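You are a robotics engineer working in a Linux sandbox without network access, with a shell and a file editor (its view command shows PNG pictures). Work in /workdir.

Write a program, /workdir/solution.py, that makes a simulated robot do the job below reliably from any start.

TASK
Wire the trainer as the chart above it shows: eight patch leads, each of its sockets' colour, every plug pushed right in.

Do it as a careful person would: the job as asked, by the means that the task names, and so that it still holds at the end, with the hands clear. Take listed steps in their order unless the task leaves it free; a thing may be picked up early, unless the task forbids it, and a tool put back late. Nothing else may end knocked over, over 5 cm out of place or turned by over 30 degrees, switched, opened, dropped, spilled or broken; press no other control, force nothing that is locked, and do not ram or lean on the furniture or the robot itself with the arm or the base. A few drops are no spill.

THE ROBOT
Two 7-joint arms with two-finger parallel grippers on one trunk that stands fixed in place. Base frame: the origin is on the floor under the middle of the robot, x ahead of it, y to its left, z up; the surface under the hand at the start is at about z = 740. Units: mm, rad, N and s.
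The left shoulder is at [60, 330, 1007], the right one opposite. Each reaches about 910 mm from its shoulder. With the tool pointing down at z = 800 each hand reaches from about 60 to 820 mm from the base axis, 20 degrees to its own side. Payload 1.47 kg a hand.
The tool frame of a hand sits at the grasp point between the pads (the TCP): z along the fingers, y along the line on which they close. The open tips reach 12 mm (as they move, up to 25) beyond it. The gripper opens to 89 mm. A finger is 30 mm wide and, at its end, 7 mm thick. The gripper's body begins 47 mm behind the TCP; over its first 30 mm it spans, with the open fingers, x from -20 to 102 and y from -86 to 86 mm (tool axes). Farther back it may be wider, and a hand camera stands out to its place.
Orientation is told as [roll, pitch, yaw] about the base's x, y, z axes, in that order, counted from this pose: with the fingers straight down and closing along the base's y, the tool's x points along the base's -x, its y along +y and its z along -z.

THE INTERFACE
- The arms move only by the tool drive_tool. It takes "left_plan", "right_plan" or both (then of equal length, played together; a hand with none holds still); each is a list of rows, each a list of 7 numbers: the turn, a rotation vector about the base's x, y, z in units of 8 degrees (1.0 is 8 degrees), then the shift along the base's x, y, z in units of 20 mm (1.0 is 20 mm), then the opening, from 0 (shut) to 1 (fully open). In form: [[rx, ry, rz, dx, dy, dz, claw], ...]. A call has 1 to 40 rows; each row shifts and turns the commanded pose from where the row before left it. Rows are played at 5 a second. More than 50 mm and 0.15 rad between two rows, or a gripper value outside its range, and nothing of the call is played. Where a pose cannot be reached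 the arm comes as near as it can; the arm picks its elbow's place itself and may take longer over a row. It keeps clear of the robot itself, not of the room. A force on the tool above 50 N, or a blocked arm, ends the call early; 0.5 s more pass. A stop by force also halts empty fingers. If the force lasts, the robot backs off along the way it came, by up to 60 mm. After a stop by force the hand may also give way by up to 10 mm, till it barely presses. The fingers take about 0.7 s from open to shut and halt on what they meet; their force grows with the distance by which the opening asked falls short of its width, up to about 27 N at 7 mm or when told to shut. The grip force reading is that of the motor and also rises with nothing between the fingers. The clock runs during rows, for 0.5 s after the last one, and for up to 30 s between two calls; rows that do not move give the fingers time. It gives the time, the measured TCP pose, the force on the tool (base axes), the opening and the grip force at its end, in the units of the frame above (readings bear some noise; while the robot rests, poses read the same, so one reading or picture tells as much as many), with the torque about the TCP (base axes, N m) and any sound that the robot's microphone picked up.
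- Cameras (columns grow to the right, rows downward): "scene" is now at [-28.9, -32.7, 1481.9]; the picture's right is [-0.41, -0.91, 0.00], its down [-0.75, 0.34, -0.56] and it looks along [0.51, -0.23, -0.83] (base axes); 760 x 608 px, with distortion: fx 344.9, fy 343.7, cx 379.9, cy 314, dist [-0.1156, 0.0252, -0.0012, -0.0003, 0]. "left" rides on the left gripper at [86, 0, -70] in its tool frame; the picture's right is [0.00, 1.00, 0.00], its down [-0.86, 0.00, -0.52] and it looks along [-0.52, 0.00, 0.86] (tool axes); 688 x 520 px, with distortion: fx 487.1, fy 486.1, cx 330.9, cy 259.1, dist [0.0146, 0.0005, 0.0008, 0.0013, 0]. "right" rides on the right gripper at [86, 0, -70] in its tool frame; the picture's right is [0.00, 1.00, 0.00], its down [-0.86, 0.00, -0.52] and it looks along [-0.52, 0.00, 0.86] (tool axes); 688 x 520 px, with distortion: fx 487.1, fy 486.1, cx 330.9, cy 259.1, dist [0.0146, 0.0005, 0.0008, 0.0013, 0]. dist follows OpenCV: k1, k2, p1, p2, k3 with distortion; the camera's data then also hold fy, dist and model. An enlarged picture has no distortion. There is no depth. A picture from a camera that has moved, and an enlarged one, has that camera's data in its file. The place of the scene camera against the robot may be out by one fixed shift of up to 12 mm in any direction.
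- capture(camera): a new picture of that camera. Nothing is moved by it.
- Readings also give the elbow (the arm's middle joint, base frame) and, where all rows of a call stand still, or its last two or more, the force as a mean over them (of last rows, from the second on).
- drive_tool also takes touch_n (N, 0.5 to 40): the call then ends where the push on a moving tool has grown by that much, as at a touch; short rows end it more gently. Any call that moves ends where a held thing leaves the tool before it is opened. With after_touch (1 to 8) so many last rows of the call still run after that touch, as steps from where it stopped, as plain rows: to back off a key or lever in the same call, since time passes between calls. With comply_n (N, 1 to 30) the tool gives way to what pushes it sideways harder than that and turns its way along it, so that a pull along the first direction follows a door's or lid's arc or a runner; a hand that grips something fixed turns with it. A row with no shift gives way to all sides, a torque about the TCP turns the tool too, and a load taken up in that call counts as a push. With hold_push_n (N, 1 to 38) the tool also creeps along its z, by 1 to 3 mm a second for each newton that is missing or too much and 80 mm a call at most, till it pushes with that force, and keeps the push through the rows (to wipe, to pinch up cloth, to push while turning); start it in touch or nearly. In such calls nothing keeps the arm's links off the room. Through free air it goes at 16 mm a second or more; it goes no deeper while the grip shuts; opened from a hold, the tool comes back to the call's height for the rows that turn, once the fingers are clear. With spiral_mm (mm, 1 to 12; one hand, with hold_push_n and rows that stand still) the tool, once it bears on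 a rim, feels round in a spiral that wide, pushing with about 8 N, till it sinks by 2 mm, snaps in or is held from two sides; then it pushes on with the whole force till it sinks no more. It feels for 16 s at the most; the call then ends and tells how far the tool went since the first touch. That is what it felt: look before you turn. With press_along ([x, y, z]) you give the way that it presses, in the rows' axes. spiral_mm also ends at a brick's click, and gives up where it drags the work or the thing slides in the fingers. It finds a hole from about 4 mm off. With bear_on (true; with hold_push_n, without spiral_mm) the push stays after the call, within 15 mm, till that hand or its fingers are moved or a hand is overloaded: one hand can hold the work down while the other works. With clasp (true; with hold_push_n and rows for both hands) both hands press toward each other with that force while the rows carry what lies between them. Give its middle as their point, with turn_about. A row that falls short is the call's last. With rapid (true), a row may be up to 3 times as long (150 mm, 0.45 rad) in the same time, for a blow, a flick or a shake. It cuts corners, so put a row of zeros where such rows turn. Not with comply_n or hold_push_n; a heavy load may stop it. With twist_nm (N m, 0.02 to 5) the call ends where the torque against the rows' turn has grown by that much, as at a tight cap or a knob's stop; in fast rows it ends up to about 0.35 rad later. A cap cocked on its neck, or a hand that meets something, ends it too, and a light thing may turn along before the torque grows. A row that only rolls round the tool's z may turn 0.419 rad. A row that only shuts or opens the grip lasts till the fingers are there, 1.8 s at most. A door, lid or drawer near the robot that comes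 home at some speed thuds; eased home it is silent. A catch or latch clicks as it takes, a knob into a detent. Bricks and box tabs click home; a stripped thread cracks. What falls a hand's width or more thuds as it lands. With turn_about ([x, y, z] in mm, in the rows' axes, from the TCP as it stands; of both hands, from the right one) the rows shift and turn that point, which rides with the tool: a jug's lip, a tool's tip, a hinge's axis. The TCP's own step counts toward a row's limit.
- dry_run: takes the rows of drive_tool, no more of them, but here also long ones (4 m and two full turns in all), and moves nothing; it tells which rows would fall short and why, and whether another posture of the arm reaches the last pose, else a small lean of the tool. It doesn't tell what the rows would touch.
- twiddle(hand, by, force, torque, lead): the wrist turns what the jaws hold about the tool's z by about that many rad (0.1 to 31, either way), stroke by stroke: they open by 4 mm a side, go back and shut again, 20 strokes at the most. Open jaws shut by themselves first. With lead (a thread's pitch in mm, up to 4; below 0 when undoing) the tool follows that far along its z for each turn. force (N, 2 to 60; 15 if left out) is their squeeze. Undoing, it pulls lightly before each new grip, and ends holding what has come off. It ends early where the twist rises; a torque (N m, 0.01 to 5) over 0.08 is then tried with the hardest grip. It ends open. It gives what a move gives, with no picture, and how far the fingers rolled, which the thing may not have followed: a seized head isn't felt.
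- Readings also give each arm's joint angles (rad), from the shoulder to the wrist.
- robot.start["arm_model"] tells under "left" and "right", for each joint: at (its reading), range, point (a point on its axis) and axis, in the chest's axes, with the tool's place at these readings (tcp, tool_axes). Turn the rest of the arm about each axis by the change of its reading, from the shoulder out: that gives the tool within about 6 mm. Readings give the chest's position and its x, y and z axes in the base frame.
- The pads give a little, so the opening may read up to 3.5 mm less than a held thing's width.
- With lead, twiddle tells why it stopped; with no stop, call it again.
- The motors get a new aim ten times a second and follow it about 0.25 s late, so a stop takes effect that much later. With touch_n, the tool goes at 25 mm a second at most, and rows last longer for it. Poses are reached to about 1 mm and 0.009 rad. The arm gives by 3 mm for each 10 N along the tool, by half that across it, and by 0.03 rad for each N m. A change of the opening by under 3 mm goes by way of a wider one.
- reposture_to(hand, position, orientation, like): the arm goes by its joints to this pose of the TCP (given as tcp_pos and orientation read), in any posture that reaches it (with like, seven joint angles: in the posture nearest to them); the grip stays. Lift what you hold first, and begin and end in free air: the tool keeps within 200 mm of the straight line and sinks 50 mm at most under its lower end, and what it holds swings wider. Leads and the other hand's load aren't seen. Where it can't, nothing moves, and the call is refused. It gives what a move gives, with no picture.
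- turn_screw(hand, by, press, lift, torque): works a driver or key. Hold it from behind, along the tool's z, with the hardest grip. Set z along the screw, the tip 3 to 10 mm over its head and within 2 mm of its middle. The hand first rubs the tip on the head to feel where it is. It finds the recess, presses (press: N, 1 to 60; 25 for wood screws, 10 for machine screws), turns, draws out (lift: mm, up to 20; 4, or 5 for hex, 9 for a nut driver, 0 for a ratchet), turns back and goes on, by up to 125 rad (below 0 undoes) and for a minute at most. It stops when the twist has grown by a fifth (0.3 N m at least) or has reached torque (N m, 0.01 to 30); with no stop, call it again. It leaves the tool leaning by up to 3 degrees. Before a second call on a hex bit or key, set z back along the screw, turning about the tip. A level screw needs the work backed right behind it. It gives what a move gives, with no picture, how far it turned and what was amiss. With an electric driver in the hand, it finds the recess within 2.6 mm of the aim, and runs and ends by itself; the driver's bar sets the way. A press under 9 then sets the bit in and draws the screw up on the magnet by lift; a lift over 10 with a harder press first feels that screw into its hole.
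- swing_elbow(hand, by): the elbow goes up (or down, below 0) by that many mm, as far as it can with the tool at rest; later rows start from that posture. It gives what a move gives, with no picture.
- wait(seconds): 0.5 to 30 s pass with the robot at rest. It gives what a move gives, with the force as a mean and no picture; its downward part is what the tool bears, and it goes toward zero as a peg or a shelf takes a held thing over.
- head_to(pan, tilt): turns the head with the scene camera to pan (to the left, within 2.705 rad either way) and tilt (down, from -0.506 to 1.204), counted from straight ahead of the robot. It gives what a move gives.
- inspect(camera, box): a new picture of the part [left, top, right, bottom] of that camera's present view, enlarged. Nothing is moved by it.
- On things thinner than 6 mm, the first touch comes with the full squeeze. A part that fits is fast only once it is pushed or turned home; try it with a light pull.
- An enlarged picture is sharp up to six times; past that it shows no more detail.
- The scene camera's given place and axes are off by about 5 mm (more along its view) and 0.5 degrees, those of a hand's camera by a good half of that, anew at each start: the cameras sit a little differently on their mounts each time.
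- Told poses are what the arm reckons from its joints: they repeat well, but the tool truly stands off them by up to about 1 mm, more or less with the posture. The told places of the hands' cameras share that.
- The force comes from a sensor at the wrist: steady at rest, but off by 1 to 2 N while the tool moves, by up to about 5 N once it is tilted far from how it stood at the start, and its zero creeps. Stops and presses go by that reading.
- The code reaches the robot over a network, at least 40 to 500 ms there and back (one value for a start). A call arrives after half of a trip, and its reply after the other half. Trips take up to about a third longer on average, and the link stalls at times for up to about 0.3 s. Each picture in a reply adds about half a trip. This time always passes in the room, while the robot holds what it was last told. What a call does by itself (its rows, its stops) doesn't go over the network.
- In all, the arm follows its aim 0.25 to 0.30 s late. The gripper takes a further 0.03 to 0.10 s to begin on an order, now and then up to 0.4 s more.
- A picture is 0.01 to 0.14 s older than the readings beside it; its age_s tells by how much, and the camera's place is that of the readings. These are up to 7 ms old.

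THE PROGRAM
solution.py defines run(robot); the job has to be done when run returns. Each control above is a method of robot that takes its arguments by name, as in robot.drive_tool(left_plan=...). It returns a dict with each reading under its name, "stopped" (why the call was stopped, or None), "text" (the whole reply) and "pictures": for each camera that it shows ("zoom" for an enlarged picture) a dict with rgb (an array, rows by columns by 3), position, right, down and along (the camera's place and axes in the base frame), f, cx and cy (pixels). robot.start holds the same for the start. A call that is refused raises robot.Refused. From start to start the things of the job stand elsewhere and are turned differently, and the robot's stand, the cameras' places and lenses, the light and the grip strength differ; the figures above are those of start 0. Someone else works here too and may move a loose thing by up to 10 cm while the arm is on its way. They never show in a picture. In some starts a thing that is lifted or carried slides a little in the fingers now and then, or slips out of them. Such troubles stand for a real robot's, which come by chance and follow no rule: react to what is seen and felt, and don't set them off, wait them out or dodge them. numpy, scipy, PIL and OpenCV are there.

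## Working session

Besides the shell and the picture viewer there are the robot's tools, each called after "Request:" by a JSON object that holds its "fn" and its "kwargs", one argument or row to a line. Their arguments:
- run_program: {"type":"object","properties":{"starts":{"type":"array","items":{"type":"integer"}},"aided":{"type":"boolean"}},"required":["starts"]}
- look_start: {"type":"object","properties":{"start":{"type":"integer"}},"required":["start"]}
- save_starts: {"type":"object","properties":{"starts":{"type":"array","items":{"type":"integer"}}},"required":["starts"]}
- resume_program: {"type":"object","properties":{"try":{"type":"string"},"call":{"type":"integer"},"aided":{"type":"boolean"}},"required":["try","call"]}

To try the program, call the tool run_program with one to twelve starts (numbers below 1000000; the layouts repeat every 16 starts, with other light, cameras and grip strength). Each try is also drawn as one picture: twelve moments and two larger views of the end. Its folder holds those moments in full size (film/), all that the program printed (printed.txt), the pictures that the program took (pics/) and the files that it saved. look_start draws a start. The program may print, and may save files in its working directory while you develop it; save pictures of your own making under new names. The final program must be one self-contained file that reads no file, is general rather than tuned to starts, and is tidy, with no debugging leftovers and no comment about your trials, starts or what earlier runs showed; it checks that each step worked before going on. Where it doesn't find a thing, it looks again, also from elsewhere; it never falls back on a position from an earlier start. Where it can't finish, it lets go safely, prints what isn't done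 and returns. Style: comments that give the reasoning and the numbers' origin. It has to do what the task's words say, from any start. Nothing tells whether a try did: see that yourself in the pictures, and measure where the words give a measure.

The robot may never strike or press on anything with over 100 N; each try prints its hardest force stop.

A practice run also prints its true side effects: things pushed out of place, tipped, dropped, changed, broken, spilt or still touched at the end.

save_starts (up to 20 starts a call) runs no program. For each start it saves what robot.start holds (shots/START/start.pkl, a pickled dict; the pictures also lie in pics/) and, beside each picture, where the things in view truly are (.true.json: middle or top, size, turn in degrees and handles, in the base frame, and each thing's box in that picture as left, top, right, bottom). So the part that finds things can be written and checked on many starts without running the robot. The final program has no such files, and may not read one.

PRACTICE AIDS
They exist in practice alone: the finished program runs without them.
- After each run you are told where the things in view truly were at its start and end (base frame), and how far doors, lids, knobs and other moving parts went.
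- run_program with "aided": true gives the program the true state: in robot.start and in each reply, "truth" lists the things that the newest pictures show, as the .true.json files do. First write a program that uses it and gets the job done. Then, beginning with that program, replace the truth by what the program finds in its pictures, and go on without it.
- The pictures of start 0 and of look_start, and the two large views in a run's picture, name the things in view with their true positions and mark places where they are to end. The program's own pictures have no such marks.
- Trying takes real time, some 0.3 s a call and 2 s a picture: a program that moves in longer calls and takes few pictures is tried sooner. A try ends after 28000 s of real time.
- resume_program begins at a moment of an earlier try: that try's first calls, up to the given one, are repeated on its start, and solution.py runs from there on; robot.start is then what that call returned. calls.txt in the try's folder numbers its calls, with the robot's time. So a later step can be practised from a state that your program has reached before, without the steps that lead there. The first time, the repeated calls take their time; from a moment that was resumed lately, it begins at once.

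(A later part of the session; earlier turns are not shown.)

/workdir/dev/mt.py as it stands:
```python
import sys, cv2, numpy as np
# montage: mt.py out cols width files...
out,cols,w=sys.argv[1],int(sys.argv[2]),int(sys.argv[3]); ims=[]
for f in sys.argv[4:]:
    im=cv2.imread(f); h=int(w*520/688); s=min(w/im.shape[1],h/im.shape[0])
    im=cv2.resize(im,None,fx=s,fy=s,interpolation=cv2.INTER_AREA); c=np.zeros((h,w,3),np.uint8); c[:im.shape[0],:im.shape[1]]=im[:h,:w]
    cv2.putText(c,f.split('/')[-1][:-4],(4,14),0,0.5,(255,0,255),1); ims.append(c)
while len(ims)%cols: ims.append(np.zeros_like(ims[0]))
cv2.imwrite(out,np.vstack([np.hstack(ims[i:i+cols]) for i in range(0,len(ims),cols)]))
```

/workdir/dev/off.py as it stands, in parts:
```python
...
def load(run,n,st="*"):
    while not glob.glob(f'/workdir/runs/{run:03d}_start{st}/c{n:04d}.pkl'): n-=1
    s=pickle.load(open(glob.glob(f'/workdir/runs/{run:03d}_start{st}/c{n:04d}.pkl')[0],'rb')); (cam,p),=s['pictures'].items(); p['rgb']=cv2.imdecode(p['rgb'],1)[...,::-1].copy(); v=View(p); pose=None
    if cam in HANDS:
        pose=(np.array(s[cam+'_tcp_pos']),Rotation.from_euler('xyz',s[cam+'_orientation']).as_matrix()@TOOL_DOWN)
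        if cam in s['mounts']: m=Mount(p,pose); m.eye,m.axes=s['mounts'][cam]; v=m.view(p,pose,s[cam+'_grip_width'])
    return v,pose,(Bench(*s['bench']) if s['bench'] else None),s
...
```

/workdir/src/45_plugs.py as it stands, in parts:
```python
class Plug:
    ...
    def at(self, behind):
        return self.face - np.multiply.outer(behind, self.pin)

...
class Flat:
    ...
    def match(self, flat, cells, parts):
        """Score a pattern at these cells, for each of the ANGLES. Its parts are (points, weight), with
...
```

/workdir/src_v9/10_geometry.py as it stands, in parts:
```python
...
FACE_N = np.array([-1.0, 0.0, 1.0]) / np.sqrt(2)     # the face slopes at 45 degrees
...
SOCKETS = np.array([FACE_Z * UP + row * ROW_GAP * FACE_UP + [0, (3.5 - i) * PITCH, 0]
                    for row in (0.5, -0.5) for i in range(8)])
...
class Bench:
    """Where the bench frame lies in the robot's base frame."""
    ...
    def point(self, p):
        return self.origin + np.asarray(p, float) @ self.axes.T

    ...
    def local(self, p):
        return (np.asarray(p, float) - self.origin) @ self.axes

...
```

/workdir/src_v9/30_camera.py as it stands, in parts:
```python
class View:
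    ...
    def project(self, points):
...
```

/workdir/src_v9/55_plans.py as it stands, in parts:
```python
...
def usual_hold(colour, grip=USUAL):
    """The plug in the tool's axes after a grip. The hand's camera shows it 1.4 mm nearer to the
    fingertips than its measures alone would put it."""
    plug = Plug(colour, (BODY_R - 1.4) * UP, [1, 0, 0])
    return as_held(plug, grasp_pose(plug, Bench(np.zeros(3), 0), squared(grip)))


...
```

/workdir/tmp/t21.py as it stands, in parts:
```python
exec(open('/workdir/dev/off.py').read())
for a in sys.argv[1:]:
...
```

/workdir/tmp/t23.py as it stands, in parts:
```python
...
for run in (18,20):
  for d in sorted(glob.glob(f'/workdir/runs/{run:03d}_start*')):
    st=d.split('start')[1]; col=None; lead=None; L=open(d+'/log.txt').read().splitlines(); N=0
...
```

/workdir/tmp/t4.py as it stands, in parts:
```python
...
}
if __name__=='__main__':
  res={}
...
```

View /workdir/runs/024_start73/film.png

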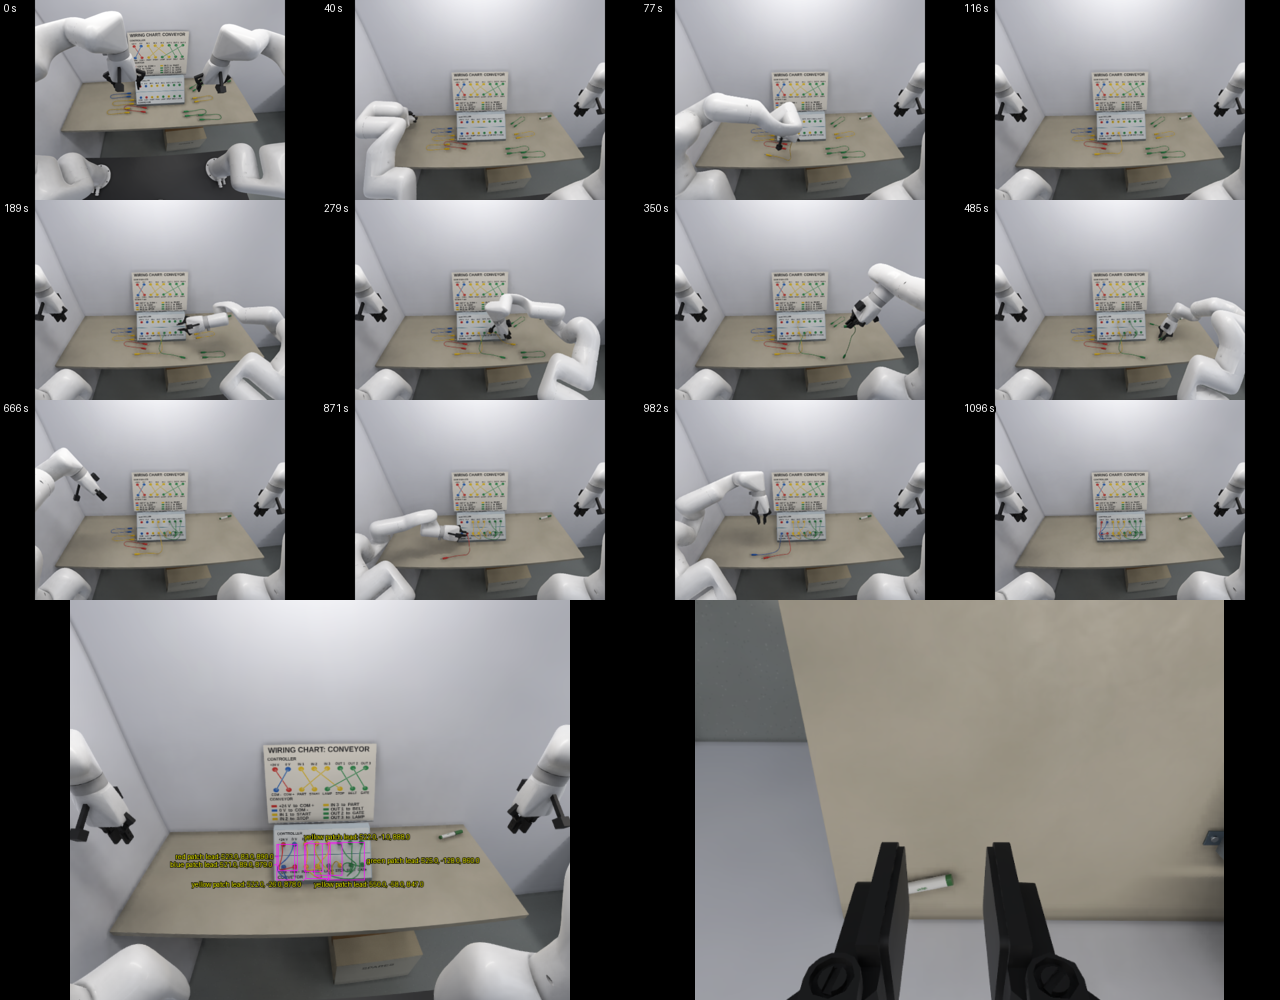

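```bash
cd /workdir; sed -n '120,200p' runs/024_start73/calls.txt | tr '\n' ';'; P=runs/024_start73/pics; python dev/mt.py tmp/a.png 3 640 $P/142_right.png $P/144_right.png $P/159_right.png $P/175_right.png $P/208_right.png $P/627_right.png
```

```text
120 261.4 s drive_tool;121 262.4 s drive_tool;122 263.4 s drive_tool;123 264.7 s drive_tool;124 266.1 s drive_tool;125 267.5 s drive_tool;126 269.4 s reposture_to;127 271.0 s reposture_to;128 272.2 s drive_tool;129 272.3 s capture;130 273.6 s drive_tool;131 279.0 s reposture_to;132 279.1 s capture;133 280.4 s drive_tool;134 283.9 s drive_tool;135 285.4 s drive_tool;136 285.5 s capture;137 286.9 s drive_tool;138 287.9 s drive_tool;139 288.0 s capture;140 296.4 s drive_tool;141 299.4 s reposture_to;142 300.8 s drive_tool;143 300.9 s capture;144 302.6 s drive_tool;145 305.4 s drive_tool;146 306.5 s drive_tool;147 307.5 s drive_tool;148 308.6 s drive_tool;149 309.6 s drive_tool;150 310.6 s drive_tool;151 311.7 s drive_tool;152 313.1 s drive_tool;153 314.6 s drive_tool;154 316.5 s reposture_to;155 318.0 s drive_tool;156 318.1 s capture;157 319.6 s drive_tool;158 323.0 s reposture_to;159 325.0 s reposture_to;160 326.9 s reposture_to;161 327.0 s capture;162 328.5 s drive_tool;163 332.0 s drive_tool;164 333.6 s drive_tool;165 333.6 s capture;166 334.8 s drive_tool;167 335.9 s drive_tool;168 350.2 s drive_tool;169 353.7 s drive_tool;170 358.1 s drive_tool;171 360.8 s reposture_to;172 362.2 s drive_tool;173 362.3 s capture;174 364.2 s drive_tool;175 367.0 s drive_tool;176 368.1 s drive_tool;177 369.1 s drive_tool;178 370.2 s drive_tool;179 371.2 s drive_tool;180 372.2 s drive_tool;181 373.3 s drive_tool;182 374.7 s drive_tool;183 376.1 s drive_tool;184 378.5 s reposture_to;185 381.4 s reposture_to;186 382.9 s drive_tool;187 382.9 s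 capture;188 384.5 s drive_tool;189 389.8 s reposture_to;190 389.9 s capture;191 391.2 s drive_tool;192 394.7 s drive_tool;193 396.2 s drive_tool;194 396.3 s capture;195 397.5 s drive_tool;196 398.6 s drive_tool;197 398.6 s capture;198 406.4 s drive_tool;199 409.3 s reposture_to;200 410.7 s drive_tool;
```

View /workdir/tmp/a.png

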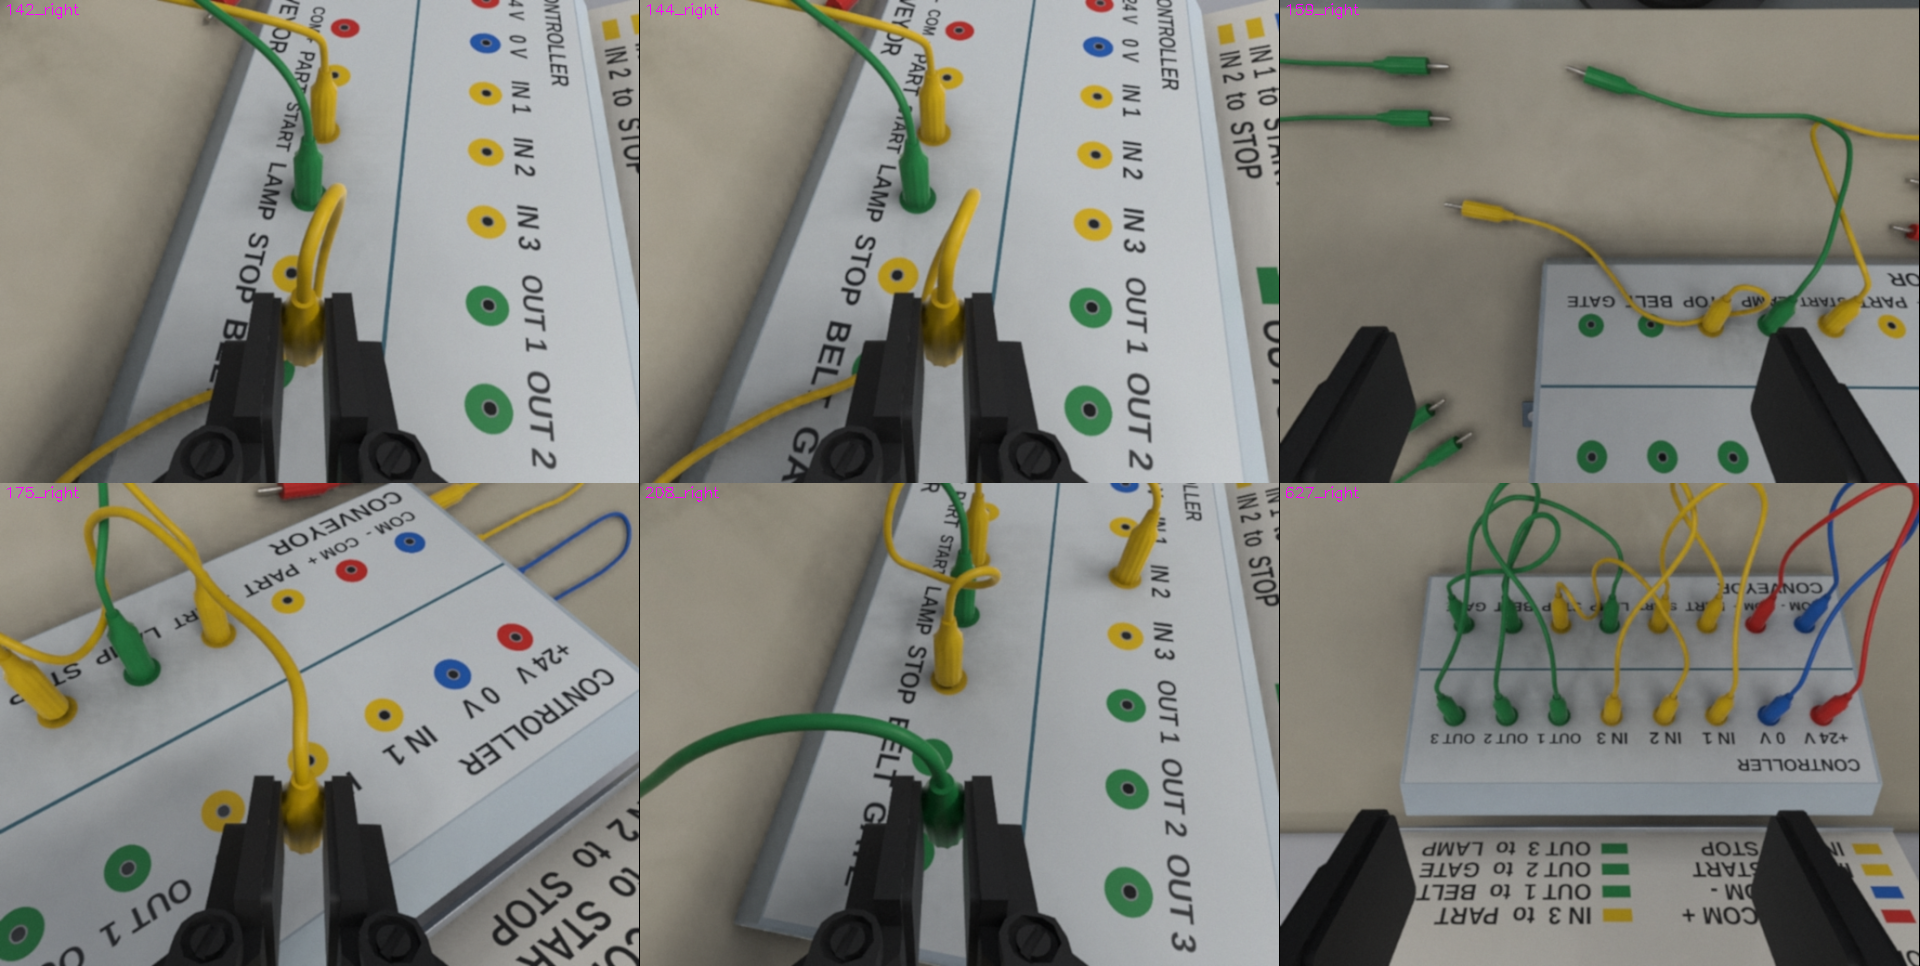

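```bash
cd /workdir
grep -E "probe|stage|push" runs/021_start60/log.txt | head -40 | cut -c1-150; cat dev/off.py | cut -c1-220; sed -n '/^class Plug/,/^def hull_mask/p' src/45_plugs.py
```

```text
[39 92s 148r] probe (0, 0) from [-9.02 -0.05 -0.14] to [ 7.12 -0.33  0.79] F [-0.57 -0.57 -0.24]
[40 93s 150r] stage False [11.12  0.26 -0.63] [ 7.27 -0.78  0.23] F [-8.13  2.15  2.18]
[41 95s 153r] stage False [15.12  0.89 -0.81] [ 8.62 -0.72 -0.04] F [-12.09   2.94   2.89]
[42 96s 156r] stage False [19.12  1.46 -0.78] [ 9.43 -1.79 -0.23] F [-16.41   3.2    2.58]
[43 97s 157r] stage False [19.12  2.9  -0.6 ] [ 9.49 -1.74 -0.13] F [-15.84   1.62   2.3 ]
[44 98s 159r] stage False [19.12  4.29 -0.49] [12.    0.65 -0.33] F [-9.48 -0.45  2.51]
[45 99s 162r] stage True [23.12  3.77 -0.23] [14.38  0.49 -0.29] F [-15.56   2.75   2.21]
[46 100s 164r] push True [14.32  0.87 -0.03] F [-1.7   1.65  1.01]
[82 191s 301r] probe (0, 0) from [-9.17  0.18  0.68] to [ 7.52 -0.26 -0.53] F [-4.38  0.42 -1.08]
[83 193s 303r] stage False [11.52  0.21  0.43] [10.71 -0.39 -0.27] F [-2.69  0.62 -1.69]
[84 194s 306r] stage False [15.52  0.52  0.64] [12.32 -0.23 -0.14] F [-5.73  0.95 -2.68]
[85 195s 310r] stage False [19.52  0.7   0.75] [15.61 -0.21  0.03] F [-7.35  1.11 -2.35]
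[86 196s 312r] stage True [23.52  0.87  0.73] [17.83 -0.3  -0.03] F [-11.45   2.17  -3.25]
[87 198s 314r] stage True [27.52  1.11  0.75] [17.94 -0.82  0.18] F [-16.97   4.02  -3.72]
[88 199s 317r] push True [17.79 -0.68  0.04] F [-0.21 -0.63 -0.68]
[119 280s 467r] probe (0, 0) from [-9.06  0.21  0.63] to [-0.74 -0.41 -0.33] F [-1.41  0.05 -0.3 ]
[122 284s 477r] probe (1.8, 0) from [-4.63  1.77 -0.07] to [-0.81  0.93 -0.21] F [-1.56 -0.42 -0.07]
[125 288s 488r] probe (-1.8, 0) from [-5.12 -1.59  0.45] to [-0.67 -1.92  0.3 ] F [-2.05  0.09 -0.66]
[128 292s 499r] probe (0, 1.8) from [-4.91 -0.4   2.04] to [-0.5   0.05  2.59] F [-1.34 -0.18  0.1 ]
[131 296s 510r] probe (0, -1.8) from [-4.91 -0.42 -1.55] to [-0.22 -0.57 -1.46] F [-1.98 -0.12 -0.12]
[136 303s 530r] probe (0, 0) from [-8.43  0.29  0.27] to [-1.   -0.29  0.44] F [-1.98 -0.15  0.31]
[139 307s 542r] probe (2.2, 2.2) from [-5.21  2.83  3.37] to [-1.    2.34  3.28] F [-1.49 -0.45 -0.28]
[142 312s 554r] probe (-2.2, -2.2) from [-5.07 -1.7  -1.57] to [ 4.99 -2.53 -2.97] F [ 0.57 -0.84 -1.29]
[145 316s 564r] probe (2.2, -2.2) from [-0.92  2.23 -1.86] to [-0.74  2.22 -2.19] F [-1.98 -0.84 -0.14]
[148 320s 576r] probe (-2.2, 2.2) from [-6.25 -2.77  2.66] to [-0.72 -2.14  2.76] F [-1.7   0.12  0.12]
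[179 403s 741r] probe (0, 0) from [-8.93  0.74  0.23] to [ 8.87 -0.46 -0.53] F [-3.75  0.8  -1.79]
[180 404s 743r] stage False [12.87  0.37  0.42] [10.42 -0.62 -0.38] F [-6.22  0.47 -1.95]
[181 406s 746r] stage False [16.87  0.87  0.72] [11.7  -1.18  0.42] F [-11.45   1.83  -2.91]
[182 407s 749r] stage True [20.87  1.81  0.39] [15.67 -1.1   0.47] F [-9.62 -0.17 -2.12]
[183 408s 751r] stage True [24.87  2.69  0.01] [15.77 -1.22  0.54] F [-16.9    2.53  -4.11]
[184 409s 753r] push True [15.77 -0.25  0.27] F [-1.63 -1.61  0.64]
[209 459s 842r] probe (0, 0) from [-8.39  0.42 -0.23] to [ 7.93 -0.11  0.38] F [-4.45  0.95 -0.01]
[210 460s 844r] stage False [11.93  0.09 -0.31] [ 9.26 -0.42  0.86] F [-6.93  0.76 -0.51]
[211 461s 847r] stage False [15.93  0.42 -0.99] [10.52 -0.51  0.95] F [-10.89   1.57  -1.85]
[212 462s 849r] stage True [19.93  0.83 -1.76] [14.54 -0.13  0.85] F [-10.18   0.95  -0.31]
[213 464s 852r] stage True [23.93  0.93 -2.44] [14.61 -0.19  1.1 ] F [-18.31   1.55  -2.89]
[214 465s 854r] push True [14.67  0.39  0.65] F [-2.9   0.87  0.06]
[244 540s 999r] probe (0, 0) from [-8.68 -0.61  0.19] to [ 8.19 -0.06 -0.25] F [-4.24  0.64 -1.55]
[245 541s 1002r] stage False [12.19  0.05  0.2 ] [ 9.1  -0.42 -0.25] F [-7.14  2.33 -1.77]
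[246 542s 1004r] stage False [16.19  0.38  0.4 ] [10.82 -1.1   0.08] F [-11.81   3.32  -2.52]
import glob,sys,os
for _f in sorted(glob.glob('/workdir/src/*.py')): exec(compile(open(_f).read(),_f,'exec'))
exec(open('/workdir/dev/devlib.py').read())
def load(run,n,st="*"):
    while not glob.glob(f'/workdir/runs/{run:03d}_start{st}/c{n:04d}.pkl'): n-=1
    s=pickle.load(open(glob.glob(f'/workdir/runs/{run:03d}_start{st}/c{n:04d}.pkl')[0],'rb')); (cam,p),=s['pictures'].items(); p['rgb']=cv2.imdecode(p['rgb'],1)[...,::-1].copy(); v=View(p); pose=None
    if cam in HANDS:
        pose=(np.array(s[cam+'_tcp_pos']),Rotation.from_euler('xyz',s[cam+'_orientation']).as_matrix()@TOOL_DOWN)
        if cam in s['mounts']: m=Mount(p,pose); m.eye,m.axes=s['mounts'][cam]; v=m.view(p,pose,s[cam+'_grip_width'])
    return v,pose,(Bench(*s['bench']) if s['bench'] else None),s
def start(s): return pickle.load(open(f'/workdir/shots/{s}/start.pkl','rb'))
DEV['file']='/dev/stdout'

cols=[{'r':'red','b':'blue','y':'yellow','g':'green'}[k] for k in 'rbyyygggbryygygg']
def draw(v,plugs,mask=None,k=1):
    im=v.rgb[...,::-1].copy()
    if mask is not None: im[mask>0]=im[mask>0]//2
    im=cv2.resize(im,None,fx=k,fy=k,interpolation=cv2.INTER_CUBIC)
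    P=lambda p:((v.project(p)+0.5)*k-0.5)
    for p in plugs:
        cv2.polylines(im,[(cv2.convexHull(P(p.rims()).astype(np.float32))*16).astype(np.int32)],True,(255,0,255),1,cv2.LINE_AA,4)
        a,b=P(p.at(np.array([0,-16.]))).astype(int); cv2.line(im,tuple(a),tuple(b),(255,255,0),1); cv2.putText(im,'%.2f'%p.outline,tuple(b),0,0.4,(0,0,0),1)
    return im
class Plug:
    """A plug: its colour, the middle of its body's front face and the way its pin points."""

    def __init__(self, colour, face, pin, outline=1.0):
        self.colour, self.face, self.pin = colour, np.array(face, float), unit(pin)
        self.outline = outline      # share of its outline that the picture showed clearly
        self.around = None          # maps of the cords and the other plugs that lie beside it

    def at(self, behind):
        return self.face - np.multiply.outer(behind, self.pin)

    def matches(self, other, within=12.0):
        """Whether two sightings are of the same plug. Neighbours lie at least 13 mm apart."""
        return (self.colour == other.colour and self.pin @ other.pin > 0.9
                and np.linalg.norm(self.at(15) - other.at(15)) < within)

    def turned(self, degrees, behind):
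        """The plug swung round on the bench, about a point of its axis."""
        pin = turn(UP, degrees) @ self.pin
        return Plug(self.colour, self.at(behind) + behind * pin, pin)

    def rims(self):
        """Points on the rims of body and cone; the plug's outline is their hull."""
        t = np.linspace(0, 2 * np.pi, 20, endpoint=False)[:, None]
        side = unit(np.cross(self.pin, [0.01, 0.02, 1]))
        ring = np.cos(t) * side + np.sin(t) * np.cross(side, self.pin)
        return np.vstack([self.at(0) + BODY_R * ring, self.at(BODY_LEN) + BODY_R * ring,
                          self.at(PLUG_LEN) + TAIL_R * ring])


def seated_plug(bench, socket, colour=None):
    return Plug(colour, bench.point(SOCKETS[socket]), bench.way(-FACE_N))


def coloured(view, plug, colours):
    """The share of a plug's body that has one of these colours in a picture. Its front half is left
    out, since a socket's ring would show there."""
    side = unit(np.cross(plug.pin, plug.face - view.eye))
    points = plug.at(np.arange(18.0, BODY_LEN, 2))[:, None] + np.arange(-4, 5, 2)[:, None] * side
    return view.sample(np.max([view.colours()[c] for c in colours], axis=0), points).mean()


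def fit_plug(view, place, x, spread, reaches=(3.5, 2.0, 1.5)):
    """Fit the outline of the plug place(x) to its colour's edges. x is held to its first value
    within `spread`; `reaches` (mm) is how far edges are sought in each round. Returns x and the plug."""
    first = x = np.array(x, float)
    plug = place(x)
    chance = view.colours()[plug.colour]
    scale = view.K[0, 0] / ((plug.at(15) - view.eye) @ view.axes[:, 2])      # pixels to the mm
    for reach in reaches:
        uv = view.project(place(x).rims())
        hull = cv2.convexHull(uv.astype(np.float32), returnPoints=False)[:, 0]
        sides = uv[np.roll(hull, -1)] - uv[hull]
        ends = np.r_[0, np.cumsum(np.linalg.norm(sides, axis=1))]
        along = (np.arange(80) + 0.5) / 80 * ends[-1]
        k = np.searchsorted(ends, along) - 1
        share = ((along - ends[k]) / (ends[k + 1] - ends[k]))[:, None]

        def outline(x):
            uv = view.project(place(x).rims())
            return uv[hull[k]] * (1 - share) + uv[np.roll(hull, -1)[k]] * share

        spots = outline(x)
        normal = unit(sides[k][:, ::-1] * [1, -1])
        normal *= np.sign(((spots - spots.mean(0)) * normal).sum(1))[:, None]
        t = np.linspace(-1, 1, 29) * max(reach * scale, 3.0)
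        profile = cv2.remap(chance, *(spots[:, None] + t[:, None] * normal[:, None]).astype(np.float32)
                            .transpose(2, 0, 1), cv2.INTER_LINEAR)
        # Only stretches with the colour inside and none outside count: the cord, or another
        # plug of the same colour, spoils the rest.
        clean = (profile[:, :3].min(1) > 0.55) & (profile[:, -3:].max(1) < 0.35)
        edge = t[0] + (t[1] - t[0]) * (np.clip(2 * profile - 0.5, 0, 1).sum(1) - 0.5)
        found = spots + edge[:, None] * normal

        def misfit(v):
            # The last unknown widens the outline all round, as blur does to a patch of colour.
            off = (((outline(v[:-1]) - found) * normal).sum(1) + v[-1]) / max(0.4 * scale, 0.7)
            return np.r_[off * clean, (v[:-1] - first) / spread, v[-1] / 0.5]

        fit = least_squares(misfit, np.r_[x, 0], loss="soft_l1", max_nfev=12)
        x = fit.x[:-1]
    plug = place(x)
    plug.outline = (clean & (np.abs(fit.fun[:80]) < 2)).mean()
    return x, plug


def hull_mask(view, solids):
```

```bash
cd /workdir; sed -n '/^def gripped_plug/,/^def plug_at_hand/p' src/45_plugs.py; sed -n '/^def face_patch/,/^def refit_bench/p' src/40_trainer.py; grep -n "def seated_plug" -A4 src/*.py; ls runs | sed 's/_start.*//' | sort | uniq -c | tail -9
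```

```text
def gripped_plug(view, pose, likely):
    """How a plug sits in the fingers (tool axes), or None if it can't be made out. `likely` gives
    its place along its own axis, which the camera can't tell, as it sees the plug nearly end-on.

    Two arcs show on the hand's side: the rim of the body's face, as the first sharp edge beyond the
    body, and the end of the tail, which is lighter than the cone below it."""
    back, side = np.cross(likely.pin, [0, 1, 0]), np.array([0, 1.0, 0])
    image = cv2.GaussianBlur(view.rgb.astype(np.float32), (0, 0), 0.8)
    shifts, asides, t = np.arange(-10, 10, 0.1), np.arange(-6, 6.1, 0.25), np.linspace(-0.9, 0.9, 15)[:, None]

    def arcs(behind, radius, asides):
        points = (likely.at(behind) + radius * (np.cos(t) * back + np.sin(t) * side)
                  + shifts[:, None, None, None] * back + asides[:, None, None] * side)
        return view.sample(image, pose[0] + points.reshape(len(shifts), -1, 3) @ pose[1].T).reshape(points.shape)

    def step(values, reach):
        return np.roll(values, -reach, 0) - np.roll(values, reach, 0)

    rims = np.percentile(np.linalg.norm(step(arcs(0, BODY_R, asides), 4), axis=3), 35, axis=2)[5:-5]
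    # The plug is seldom more than 3 mm off its usual place; an edge further off is more often a shadow.
    rims *= np.exp(-(asides / 8) ** 2)
    rim = rims.max(1)
    likelier = rim * np.exp(-(shifts[5:-5] / 5) ** 2)
    peaks = np.flatnonzero((rim == ndimage.maximum_filter1d(rim, 15)) & (likelier > max(18, 0.3 * likelier.max())))
    if not len(peaks):
        return None
    front, aside = shifts[5 + peaks[0]], asides[rims[peaks[0]].argmax()]
    # Now and then the pads hold it askew, turned about their hold 27 mm behind its face.
    aside *= abs(aside) > 1.1
    tail_aside = aside * (1 - PLUG_LEN / 27)
    light = np.log(arcs(PLUG_LEN, TAIL_R, tail_aside + asides[np.abs(asides) < 1.6]).max(3) + 10).mean(2)
    # Taking off the broad change leaves the sharp one, without the shading of the cone.
    end = (step(light, 9) / 3 - step(light, 3))[10:-10].max(1)
    end *= np.exp(-((shifts[10:-10] + 0.5 * front) / 7) ** 2)
    rear = shifts[10 + end.argmax()] if end.max() > 0.02 else 0.0
    DEV["grip"] = front, asides[rims[peaks[0]].argmax()], rear, rim[peaks[0]]  # DEV
    DEV_log("gripped", "front %.1f (%.0f) rear %.1f (%.3f) aside %.1f" % (front, rim[peaks[0]], rear, end.max(), aside))  # DEV
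    face = likely.face + front * back + aside * side
    return Plug(likely.colour, face, face - likely.at(PLUG_LEN) - rear * back - tail_aside * side)


def plug_at_hand(view, likely):
def face_patch(view, bench, image, centre, half, step):
    """A square of the trainer's face, seen straight on: rows go up the slope, columns to the left."""
    t = np.arange(-half, half + step / 2, step)
    return view.sample(image, bench.point(centre + t[:, None, None] * FACE_UP + t[None, :, None] * [0, 1, 0])), t


def find_ring(view, bench, socket, colour, reach=9.0):
    """Where a socket's ring lies on the face as this picture shows it (bench frame), or None.
    A lead or a finger may cover up to about a third of its rim."""
    step = 0.3
    if colour is None or not view.shows(bench.point(SOCKETS[socket]), 20):
        return None
    patch, t = face_patch(view, bench, view.colours()[colour], SOCKETS[socket], reach + 13, step)
    k = np.arange(-40, 41) * step
    r = np.hypot(k[:, None], k)
    band, beyond = (r > 4.0) & (r < RING_R - 0.5), (r > RING_R + 0.7) & (r < 12)
    score = cv2.filter2D(patch, -1, (band / band.sum() - beyond / beyond.sum()).astype(np.float32))
    score[np.hypot(t[:, None], t) > reach] = -1
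    if score.max() < 0.45:
        return None
    centre = np.array(np.unravel_index(score.argmax(), score.shape), float)
    # The rim, where the colour falls to half, is sampled all round and a circle is fitted to it.
    a = np.linspace(0, 2 * np.pi, 60, endpoint=False)
    ways, radii = np.column_stack([np.cos(a), np.sin(a)]), np.arange(RING_R - 2.4, RING_R + 2.41, 0.2)
    spokes = ndimage.map_coordinates(patch, (centre + ways[:, None] * radii[:, None] / step).transpose(2, 0, 1), order=1)
    clean = (spokes[:, :4].min(1) > 0.6) & (spokes[:, -4:].max(1) < 0.3)
    if clean.sum() < 36:
        return None
    rim = radii[0] + 0.2 * ((spokes > 0.5).sum(1) - 0.5)
    fit = least_squares(lambda x: (ways @ x[:2] + x[2] - rim)[clean], [0, 0, RING_R], loss="cauchy", f_scale=0.2)
    if (np.abs(fit.fun) < 0.4).sum() < 34 or abs(fit.x[2] - RING_R) > 0.9:
        return None
    up, left = t[0] + centre * step + fit.x[:2]
    return SOCKETS[socket] + up * FACE_UP + [0, left, 0]


def ring_pixels(view, bench, colours, sockets=range(16), reach=9.0):
    """{socket: pixel} for the rings that a hand camera's picture shows clearly."""
    rings = {s: find_ring(view, bench, s, colours[s], reach) for s in sockets}
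    return {s: view.project(bench.point(p)) for s, p in rings.items() if p is not None}


def refit_bench(bench, sightings, free_yaw=True):
src/45_plugs.py:31:def seated_plug(bench, socket, colour=None):
src/45_plugs.py-32-    return Plug(colour, bench.point(SOCKETS[socket]), bench.way(-FACE_N))
src/45_plugs.py-33-
src/45_plugs.py-34-
src/45_plugs.py-35-def coloured(view, plug, colours):
     12 016
     12 017
     12 018
     12 019
     12 020
     12 021
     12 022
      8 023
     12 024
```

```bash
cd /workdir; cat > tmp/t40.py <<'EOF'
exec(open('/workdir/dev/off.py').read())
import re
out=[]
num=lambda s:np.array([float(x) for x in s.split()])
for run in (17,18,19,20,21,23):
  for d in sorted(glob.glob(f'/workdir/runs/{run:03d}_start*')):
    st=d.split('start')[1]; L=open(d+'/log.txt').read().splitlines(); off=None; stages=[]
    for i,l in enumerate(L):
        m=re.match(r'\[(\d+) \S+ \S+\] (.*)',l)
        if not m: continue
        n,t=int(m[1]),m[2]
        k=re.match(r'rings .* bench \[(.*)\] hole \[(.*)\]',t)
        if k: off=(num(k[1]),num(k[2]),n)
        if t.startswith('probe'): stages=[]
        k=re.match(r'stage (\w+) \[(.*)\] \[(.*)\] F \[(.*)\]',t)
        if k: stages.append((k[1]=='True',num(k[3])[0],-num(k[4])[0]))
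        k=re.match(r'push True \[(.*)\] F',t)
        if k and os.path.exists(f'{d}/c{n+3:04d}.pkl') and off:
            v,pose,b,s=load(run,n+3,st)
            b2=Bench(b.origin+off[0],b.yaw)
            tip=b2.local(pose[0]+55*pose[1][:,2]+pose[1]@usual_hold(None).at(0)); so=int(np.linalg.norm(SOCKETS-tip,axis=1).argmin())
            out.append(dict(run=run,st=st,n=n+3,socket=so,bench=(b2.origin+off[1],b2.yaw),depth=num(k[1])[0],stages=list(stages)))
pickle.dump(out,open('/workdir/tmp/seen.pkl','wb')); print(len(out))
import collections; print(collections.Counter(o['run'] for o in out))
dep=np.array([o['depth'] for o in out]); print(np.percentile(dep,[0,1,2,5,10,25,50,75,90,99]))
j=np.array([o['depth']-max([s[1] for s in o['stages'] if not s[0]] or [np.nan]) for o in out]); print(np.nanpercentile(j,[0,1,2,5,10,25,50,75,90,99]))
for k in np.argsort(dep)[:25]: o=out[k]; print(o['run'],o['st'],o['n'],o['socket'],o['depth'],round(j[k],1),[(int(a),round(b,1),round(c)) for a,b,c in o['stages']].__repr__().replace('np.float64',''))
EOF
python tmp/t40.py
```

```text
746
Counter({21: 191, 20: 190, 18: 189, 17: 70, 23: 59, 19: 47})
[11.29 12.22 12.71 13.47 14.27 15.22 16.15 17.15 18.34 19.79]
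[-3.32 -1.36 -0.6   1.69  2.09  3.36  4.29  4.76  5.2   6.55]
18 33 592 4 11.29 4.5 [(0, (5.2), 7), (0, (6.8), 10), (1, (11.2), 10), (1, (11.2), 16)]
18 33 634 2 11.51 4.0 [(0, (5.3), 6), (0, (7.5), 11), (1, (11.5), 13), (1, (11.5), 22)]
20 57 596 1 11.6 3.8 [(0, (5.7), 8), (0, (7.8), 11), (1, (11.7), 11), (1, (11.7), 19)]
20 48 468 2 11.91 4.8 [(0, (5.9), 5), (0, (7.1), 10), (1, (11.0), 8), (1, (11.6), 13), (1, (11.8), 20)]
20 49 934 4 11.92 4.5 [(0, (6.0), 7), (0, (7.4), 11), (1, (10.6), 12), (1, (11.9), 17)]
20 56 173 3 12.07 1.9 [(0, (6.0), 6), (0, (7.5), 9), (0, (10.2), 9), (1, (12.1), 14), (1, (12.1), 19)]
20 59 410 10 12.18 4.3 [(0, (6.2), 9), (0, (7.9), 14), (1, (12.2), 14)]
20 59 197 3 12.19 4.5 [(0, (6.0), 5), (0, (7.7), 9), (1, (12.0), 9), (1, (12.2), 15)]
20 48 342 7 12.25 2.1 [(0, (6.7), 7), (0, (10.2), 8), (1, (12.2), 15)]
17 4 164 5 12.37 4.0 [(0, (6.6), 7), (0, (8.4), 12), (1, (12.3), 11), (1, (12.3), 20)]
21 60 381 7 12.49 4.7 [(0, (6.2), 8), (0, (7.8), 13), (1, (11.8), 12), (1, (12.2), 19)]
18 33 472 7 12.56 3.8 [(0, (7.0), 9), (0, (8.8), 13), (1, (12.6), 15)]
20 51 434 7 12.61 2.2 [(0, (7.1), 8), (0, (10.4), 9), (1, (12.4), 13), (1, (12.6), 20)]
21 63 701 9 12.64 2.0 [(0, (7.3), 8), (0, (10.7), 9), (1, (12.7), 16)]
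21 66 244 5 12.67 4.6 [(0, (8.1), 9), (1, (11.2), 9), (1, (12.8), 16)]
18 44 303 7 12.72 4.1 [(0, (6.6), 7), (0, (8.6), 11), (1, (12.9), 11), (1, (12.7), 20)]
17 11 162 5 12.74 4.5 [(0, (6.4), 7), (0, (8.2), 12), (1, (12.5), 12), (1, (12.7), 18)]
18 38 433 11 12.78 4.8 [(0, (5.3), 5), (0, (6.3), 10), (0, (8.0), 13), (1, (12.0), 13), (1, (12.2), 18)]
19 2 82 2 12.85 1.5 [(0, (8.1), 9), (0, (11.4), 9), (1, (12.8), 17)]
20 59 44 11 12.86 3.7 [(0, (7.5), 7), (0, (9.2), 13), (1, (12.7), 14)]
21 63 531 7 12.94 3.8 [(0, (7.4), 7), (0, (9.1), 12), (1, (13.0), 10), (1, (13.0), 19)]
23 98 437 5 13.02 4.3 [(0, (7.6), 7), (0, (8.8), 11), (1, (13.0), 10), (1, (13.0), 16)]
21 65 615 1 13.07 4.7 [(0, (8.4), 9), (1, (11.4), 9), (1, (13.1), 16)]
19 8 152 7 13.13 4.4 [(0, (7.3), 6), (0, (8.8), 11), (1, (13.0), 10), (1, (13.0), 17)]
21 60 520 9 13.14 4.8 [(0, (7.3), 7), (0, (8.3), 12), (1, (12.6), 12), (1, (13.0), 19)]
```

```bash
cd /workdir; cat > tmp/t41.py <<'EOF'
exec(open('/workdir/dev/off.py').read())
out=pickle.load(open('/workdir/tmp/seen.pkl','rb'))
def travel(o):
    pre=[s for s in o['stages'] if not s[0]]
    if not pre: return np.nan
    # ramp: about 3 N per mm; depth at which the ramp would read 7 N
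    k=[s for s in pre if s[2]>5]
    s=k[0] if k else pre[-1]
    return o['stages'][-1][1]-(s[1]-(s[2]-7)/3)
j=np.array([travel(o) for o in out]); print(np.isnan(j).sum(), np.nanpercentile(j,[0,1,2,5,10,25,50,75,90,99]).round(1))
def crop(o,k=3,h=40):
    v,pose,b,s=load(o['run'],o['n'],o['st']); b=Bench(*o['bench']); c=v.project(b.point(SOCKETS[o['socket']]+8*FACE_N)).astype(int)
    im=cv2.getRectSubPix(v.rgb[...,::-1].copy(),(2*h,2*h),tuple(map(float,c))); im=cv2.resize(im,None,fx=k,fy=k,interpolation=cv2.INTER_CUBIC)
    cv2.putText(im,f"{o['run']}:{o['st']} s{o['socket']} {travel(o):.1f}",(2,12),0,0.45,(255,0,255),1); return im
if __name__=="__main__":
  order=np.argsort(np.where(np.isnan(j),99,j))
  for k in order[:28]: o=out[k]; print(o['run'],o['st'],o['n'],o['socket'],o['depth'],round(j[k],1),[(int(a),float(round(b,1)),round(c)) for a,b,c in o['stages']])
  ims=[crop(out[k],3,45) for k in order[:28]]
  cv2.imwrite('/workdir/tmp/a.png',np.vstack([np.hstack(ims[i:i+7]) for i in range(0,28,7)]))
EOF
python tmp/t41.py
```

```text
0 [-1.  -0.2  0.8  5.   5.1  5.3  5.5  5.8  6.5  8.3]
18 38 475 3 15.05 -1.0 [(0, 12.2, 3), (0, 15.3, 5), (0, 17.2, 10), (1, 21.3, 10), (1, 15.0, 10), (1, 15.1, 18)]
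17 6 286 6 16.82 -0.8 [(0, 13.9, 3), (0, 16.7, 4), (0, 18.7, 10), (1, 22.3, 10), (1, 16.7, 10), (1, 16.8, 18)]
20 49 1091 1 16.05 -0.6 [(0, 11.2, 3), (0, 15.4, 4), (0, 16.9, 8), (1, 21.0, 8), (1, 15.2, 7), (1, 16.1, 14)]
17 11 292 6 16.58 -0.5 [(0, 11.8, 3), (0, 15.7, 3), (0, 17.4, 8), (1, 21.3, 8), (1, 16.4, 8), (1, 16.6, 15)]
17 6 378 7 16.94 -0.5 [(0, 13.0, 3), (0, 16.1, 4), (0, 17.8, 8), (1, 21.5, 8), (1, 16.8, 9), (1, 16.9, 16)]
18 47 239 6 15.41 -0.4 [(0, 11.9, 3), (0, 15.0, 5), (0, 16.5, 9), (1, 20.1, 8), (1, 21.2, 14), (1, 15.4, 8), (1, 15.4, 15)]
18 41 370 3 16.9 -0.4 [(0, 12.0, 4), (0, 15.9, 4), (0, 17.5, 8), (1, 21.3, 8), (1, 16.4, 8), (1, 16.9, 17)]
18 35 511 4 16.0 -0.3 [(0, 11.5, 5), (0, 15.0, 4), (0, 17.0, 9), (1, 20.9, 9), (1, 15.6, 8), (1, 16.1, 16)]
21 68 523 1 15.51 -0.0 [(0, 12.7, 3), (0, 15.5, 7), (0, 18.8, 8), (1, 20.8, 13), (1, 15.3, 10), (1, 15.5, 18)]
18 47 505 7 16.08 0.1 [(0, 9.4, 2), (0, 12.1, 3), (0, 15.1, 4), (0, 16.7, 9), (1, 21.2, 8), (1, 16.0, 11), (1, 16.0, 17)]
21 67 424 4 17.06 0.3 [(0, 12.8, 3), (0, 16.0, 5), (0, 17.8, 10), (1, 22.0, 10), (1, 15.9, 10), (1, 16.9, 19)]
17 2 317 6 15.55 0.3 [(0, 12.0, 3), (0, 14.8, 6), (0, 15.7, 8), (1, 20.1, 8), (1, 20.7, 13), (1, 15.4, 6), (1, 15.5, 12), (1, 15.5, 16)]
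21 71 95 12 16.21 0.3 [(0, 8.8, 0), (0, 10.2, 3), (0, 14.2, 3), (0, 16.0, 8), (0, 18.7, 9), (1, 21.2, 13), (1, 16.2, 8), (1, 16.2, 15)]
21 65 455 2 15.84 0.3 [(0, 13.2, 3), (0, 15.3, 6), (0, 18.0, 8), (1, 21.1, 11), (1, 15.8, 12), (1, 15.9, 19)]
20 48 604 8 15.23 0.5 [(0, 8.2, -1), (0, 8.0, 0), (0, 10.4, 4), (0, 14.1, 4), (0, 15.6, 10), (1, 19.4, 10), (1, 20.6, 18), (1, 15.1, 11), (1, 15.2, 18)]
20 55 530 8 16.39 0.9 [(0, 9.8, 2), (0, 9.6, 1), (0, 13.4, 4), (0, 15.9, 8), (0, 18.0, 14), (1, 21.8, 14), (1, 16.3, 16)]
21 62 275 5 16.62 1.0 [(0, 8.3, 2), (0, 10.5, 4), (0, 14.3, 4), (0, 15.8, 8), (0, 19.1, 8), (1, 20.9, 12), (1, 15.3, 5), (1, 15.6, 12), (1, 16.5, 16)]
21 63 797 1 16.49 1.1 [(0, 13.2, 2), (0, 15.4, 6), (0, 17.5, 9), (0, 18.8, 16), (1, 20.8, 22), (1, 15.8, 10), (1, 16.8, 17)]
18 34 170 5 16.6 1.2 [(0, 13.4, 3), (0, 15.7, 8), (1, 20.0, 8), (1, 20.8, 16), (1, 16.4, 14), (1, 16.6, 24)]
18 36 728 3 16.18 3.0 [(0, 12.0, 4), (0, 13.7, 9), (0, 14.6, 15), (0, 16.4, 21), (1, 20.8, 20), (1, 15.7, 10), (1, 15.9, 18)]
17 15 50 12 17.64 4.7 [(0, 8.7, 0), (0, 11.1, 3), (0, 12.4, 6), (0, 13.6, 13), (0, 13.6, 11), (0, 13.6, 10), (1, 16.9, 10), (1, 17.4, 17)]
21 64 280 6 15.27 4.8 [(0, 10.7, 8), (1, 14.4, 8), (1, 15.3, 15)]
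18 36 1091 1 16.15 4.9 [(0, 11.5, 8), (1, 14.9, 8), (1, 16.2, 14)]
21 64 673 1 17.16 4.9 [(0, 10.4, 5), (0, 13.0, 9), (1, 16.4, 8), (1, 17.1, 15)]
20 54 326 6 14.89 4.9 [(0, 10.1, 7), (1, 13.2, 8), (1, 14.9, 14)]
17 4 125 14 17.01 4.9 [(0, 10.3, 4), (0, 12.3, 8), (1, 15.9, 8), (1, 16.7, 14), (1, 16.9, 21)]
18 35 1091 8 16.63 4.9 [(0, 11.9, 8), (1, 15.2, 8), (1, 16.6, 16)]
20 57 156 13 14.01 4.9 [(0, 8.9, 7), (0, 10.0, 11), (1, 14.0, 10), (1, 13.9, 19)]
```

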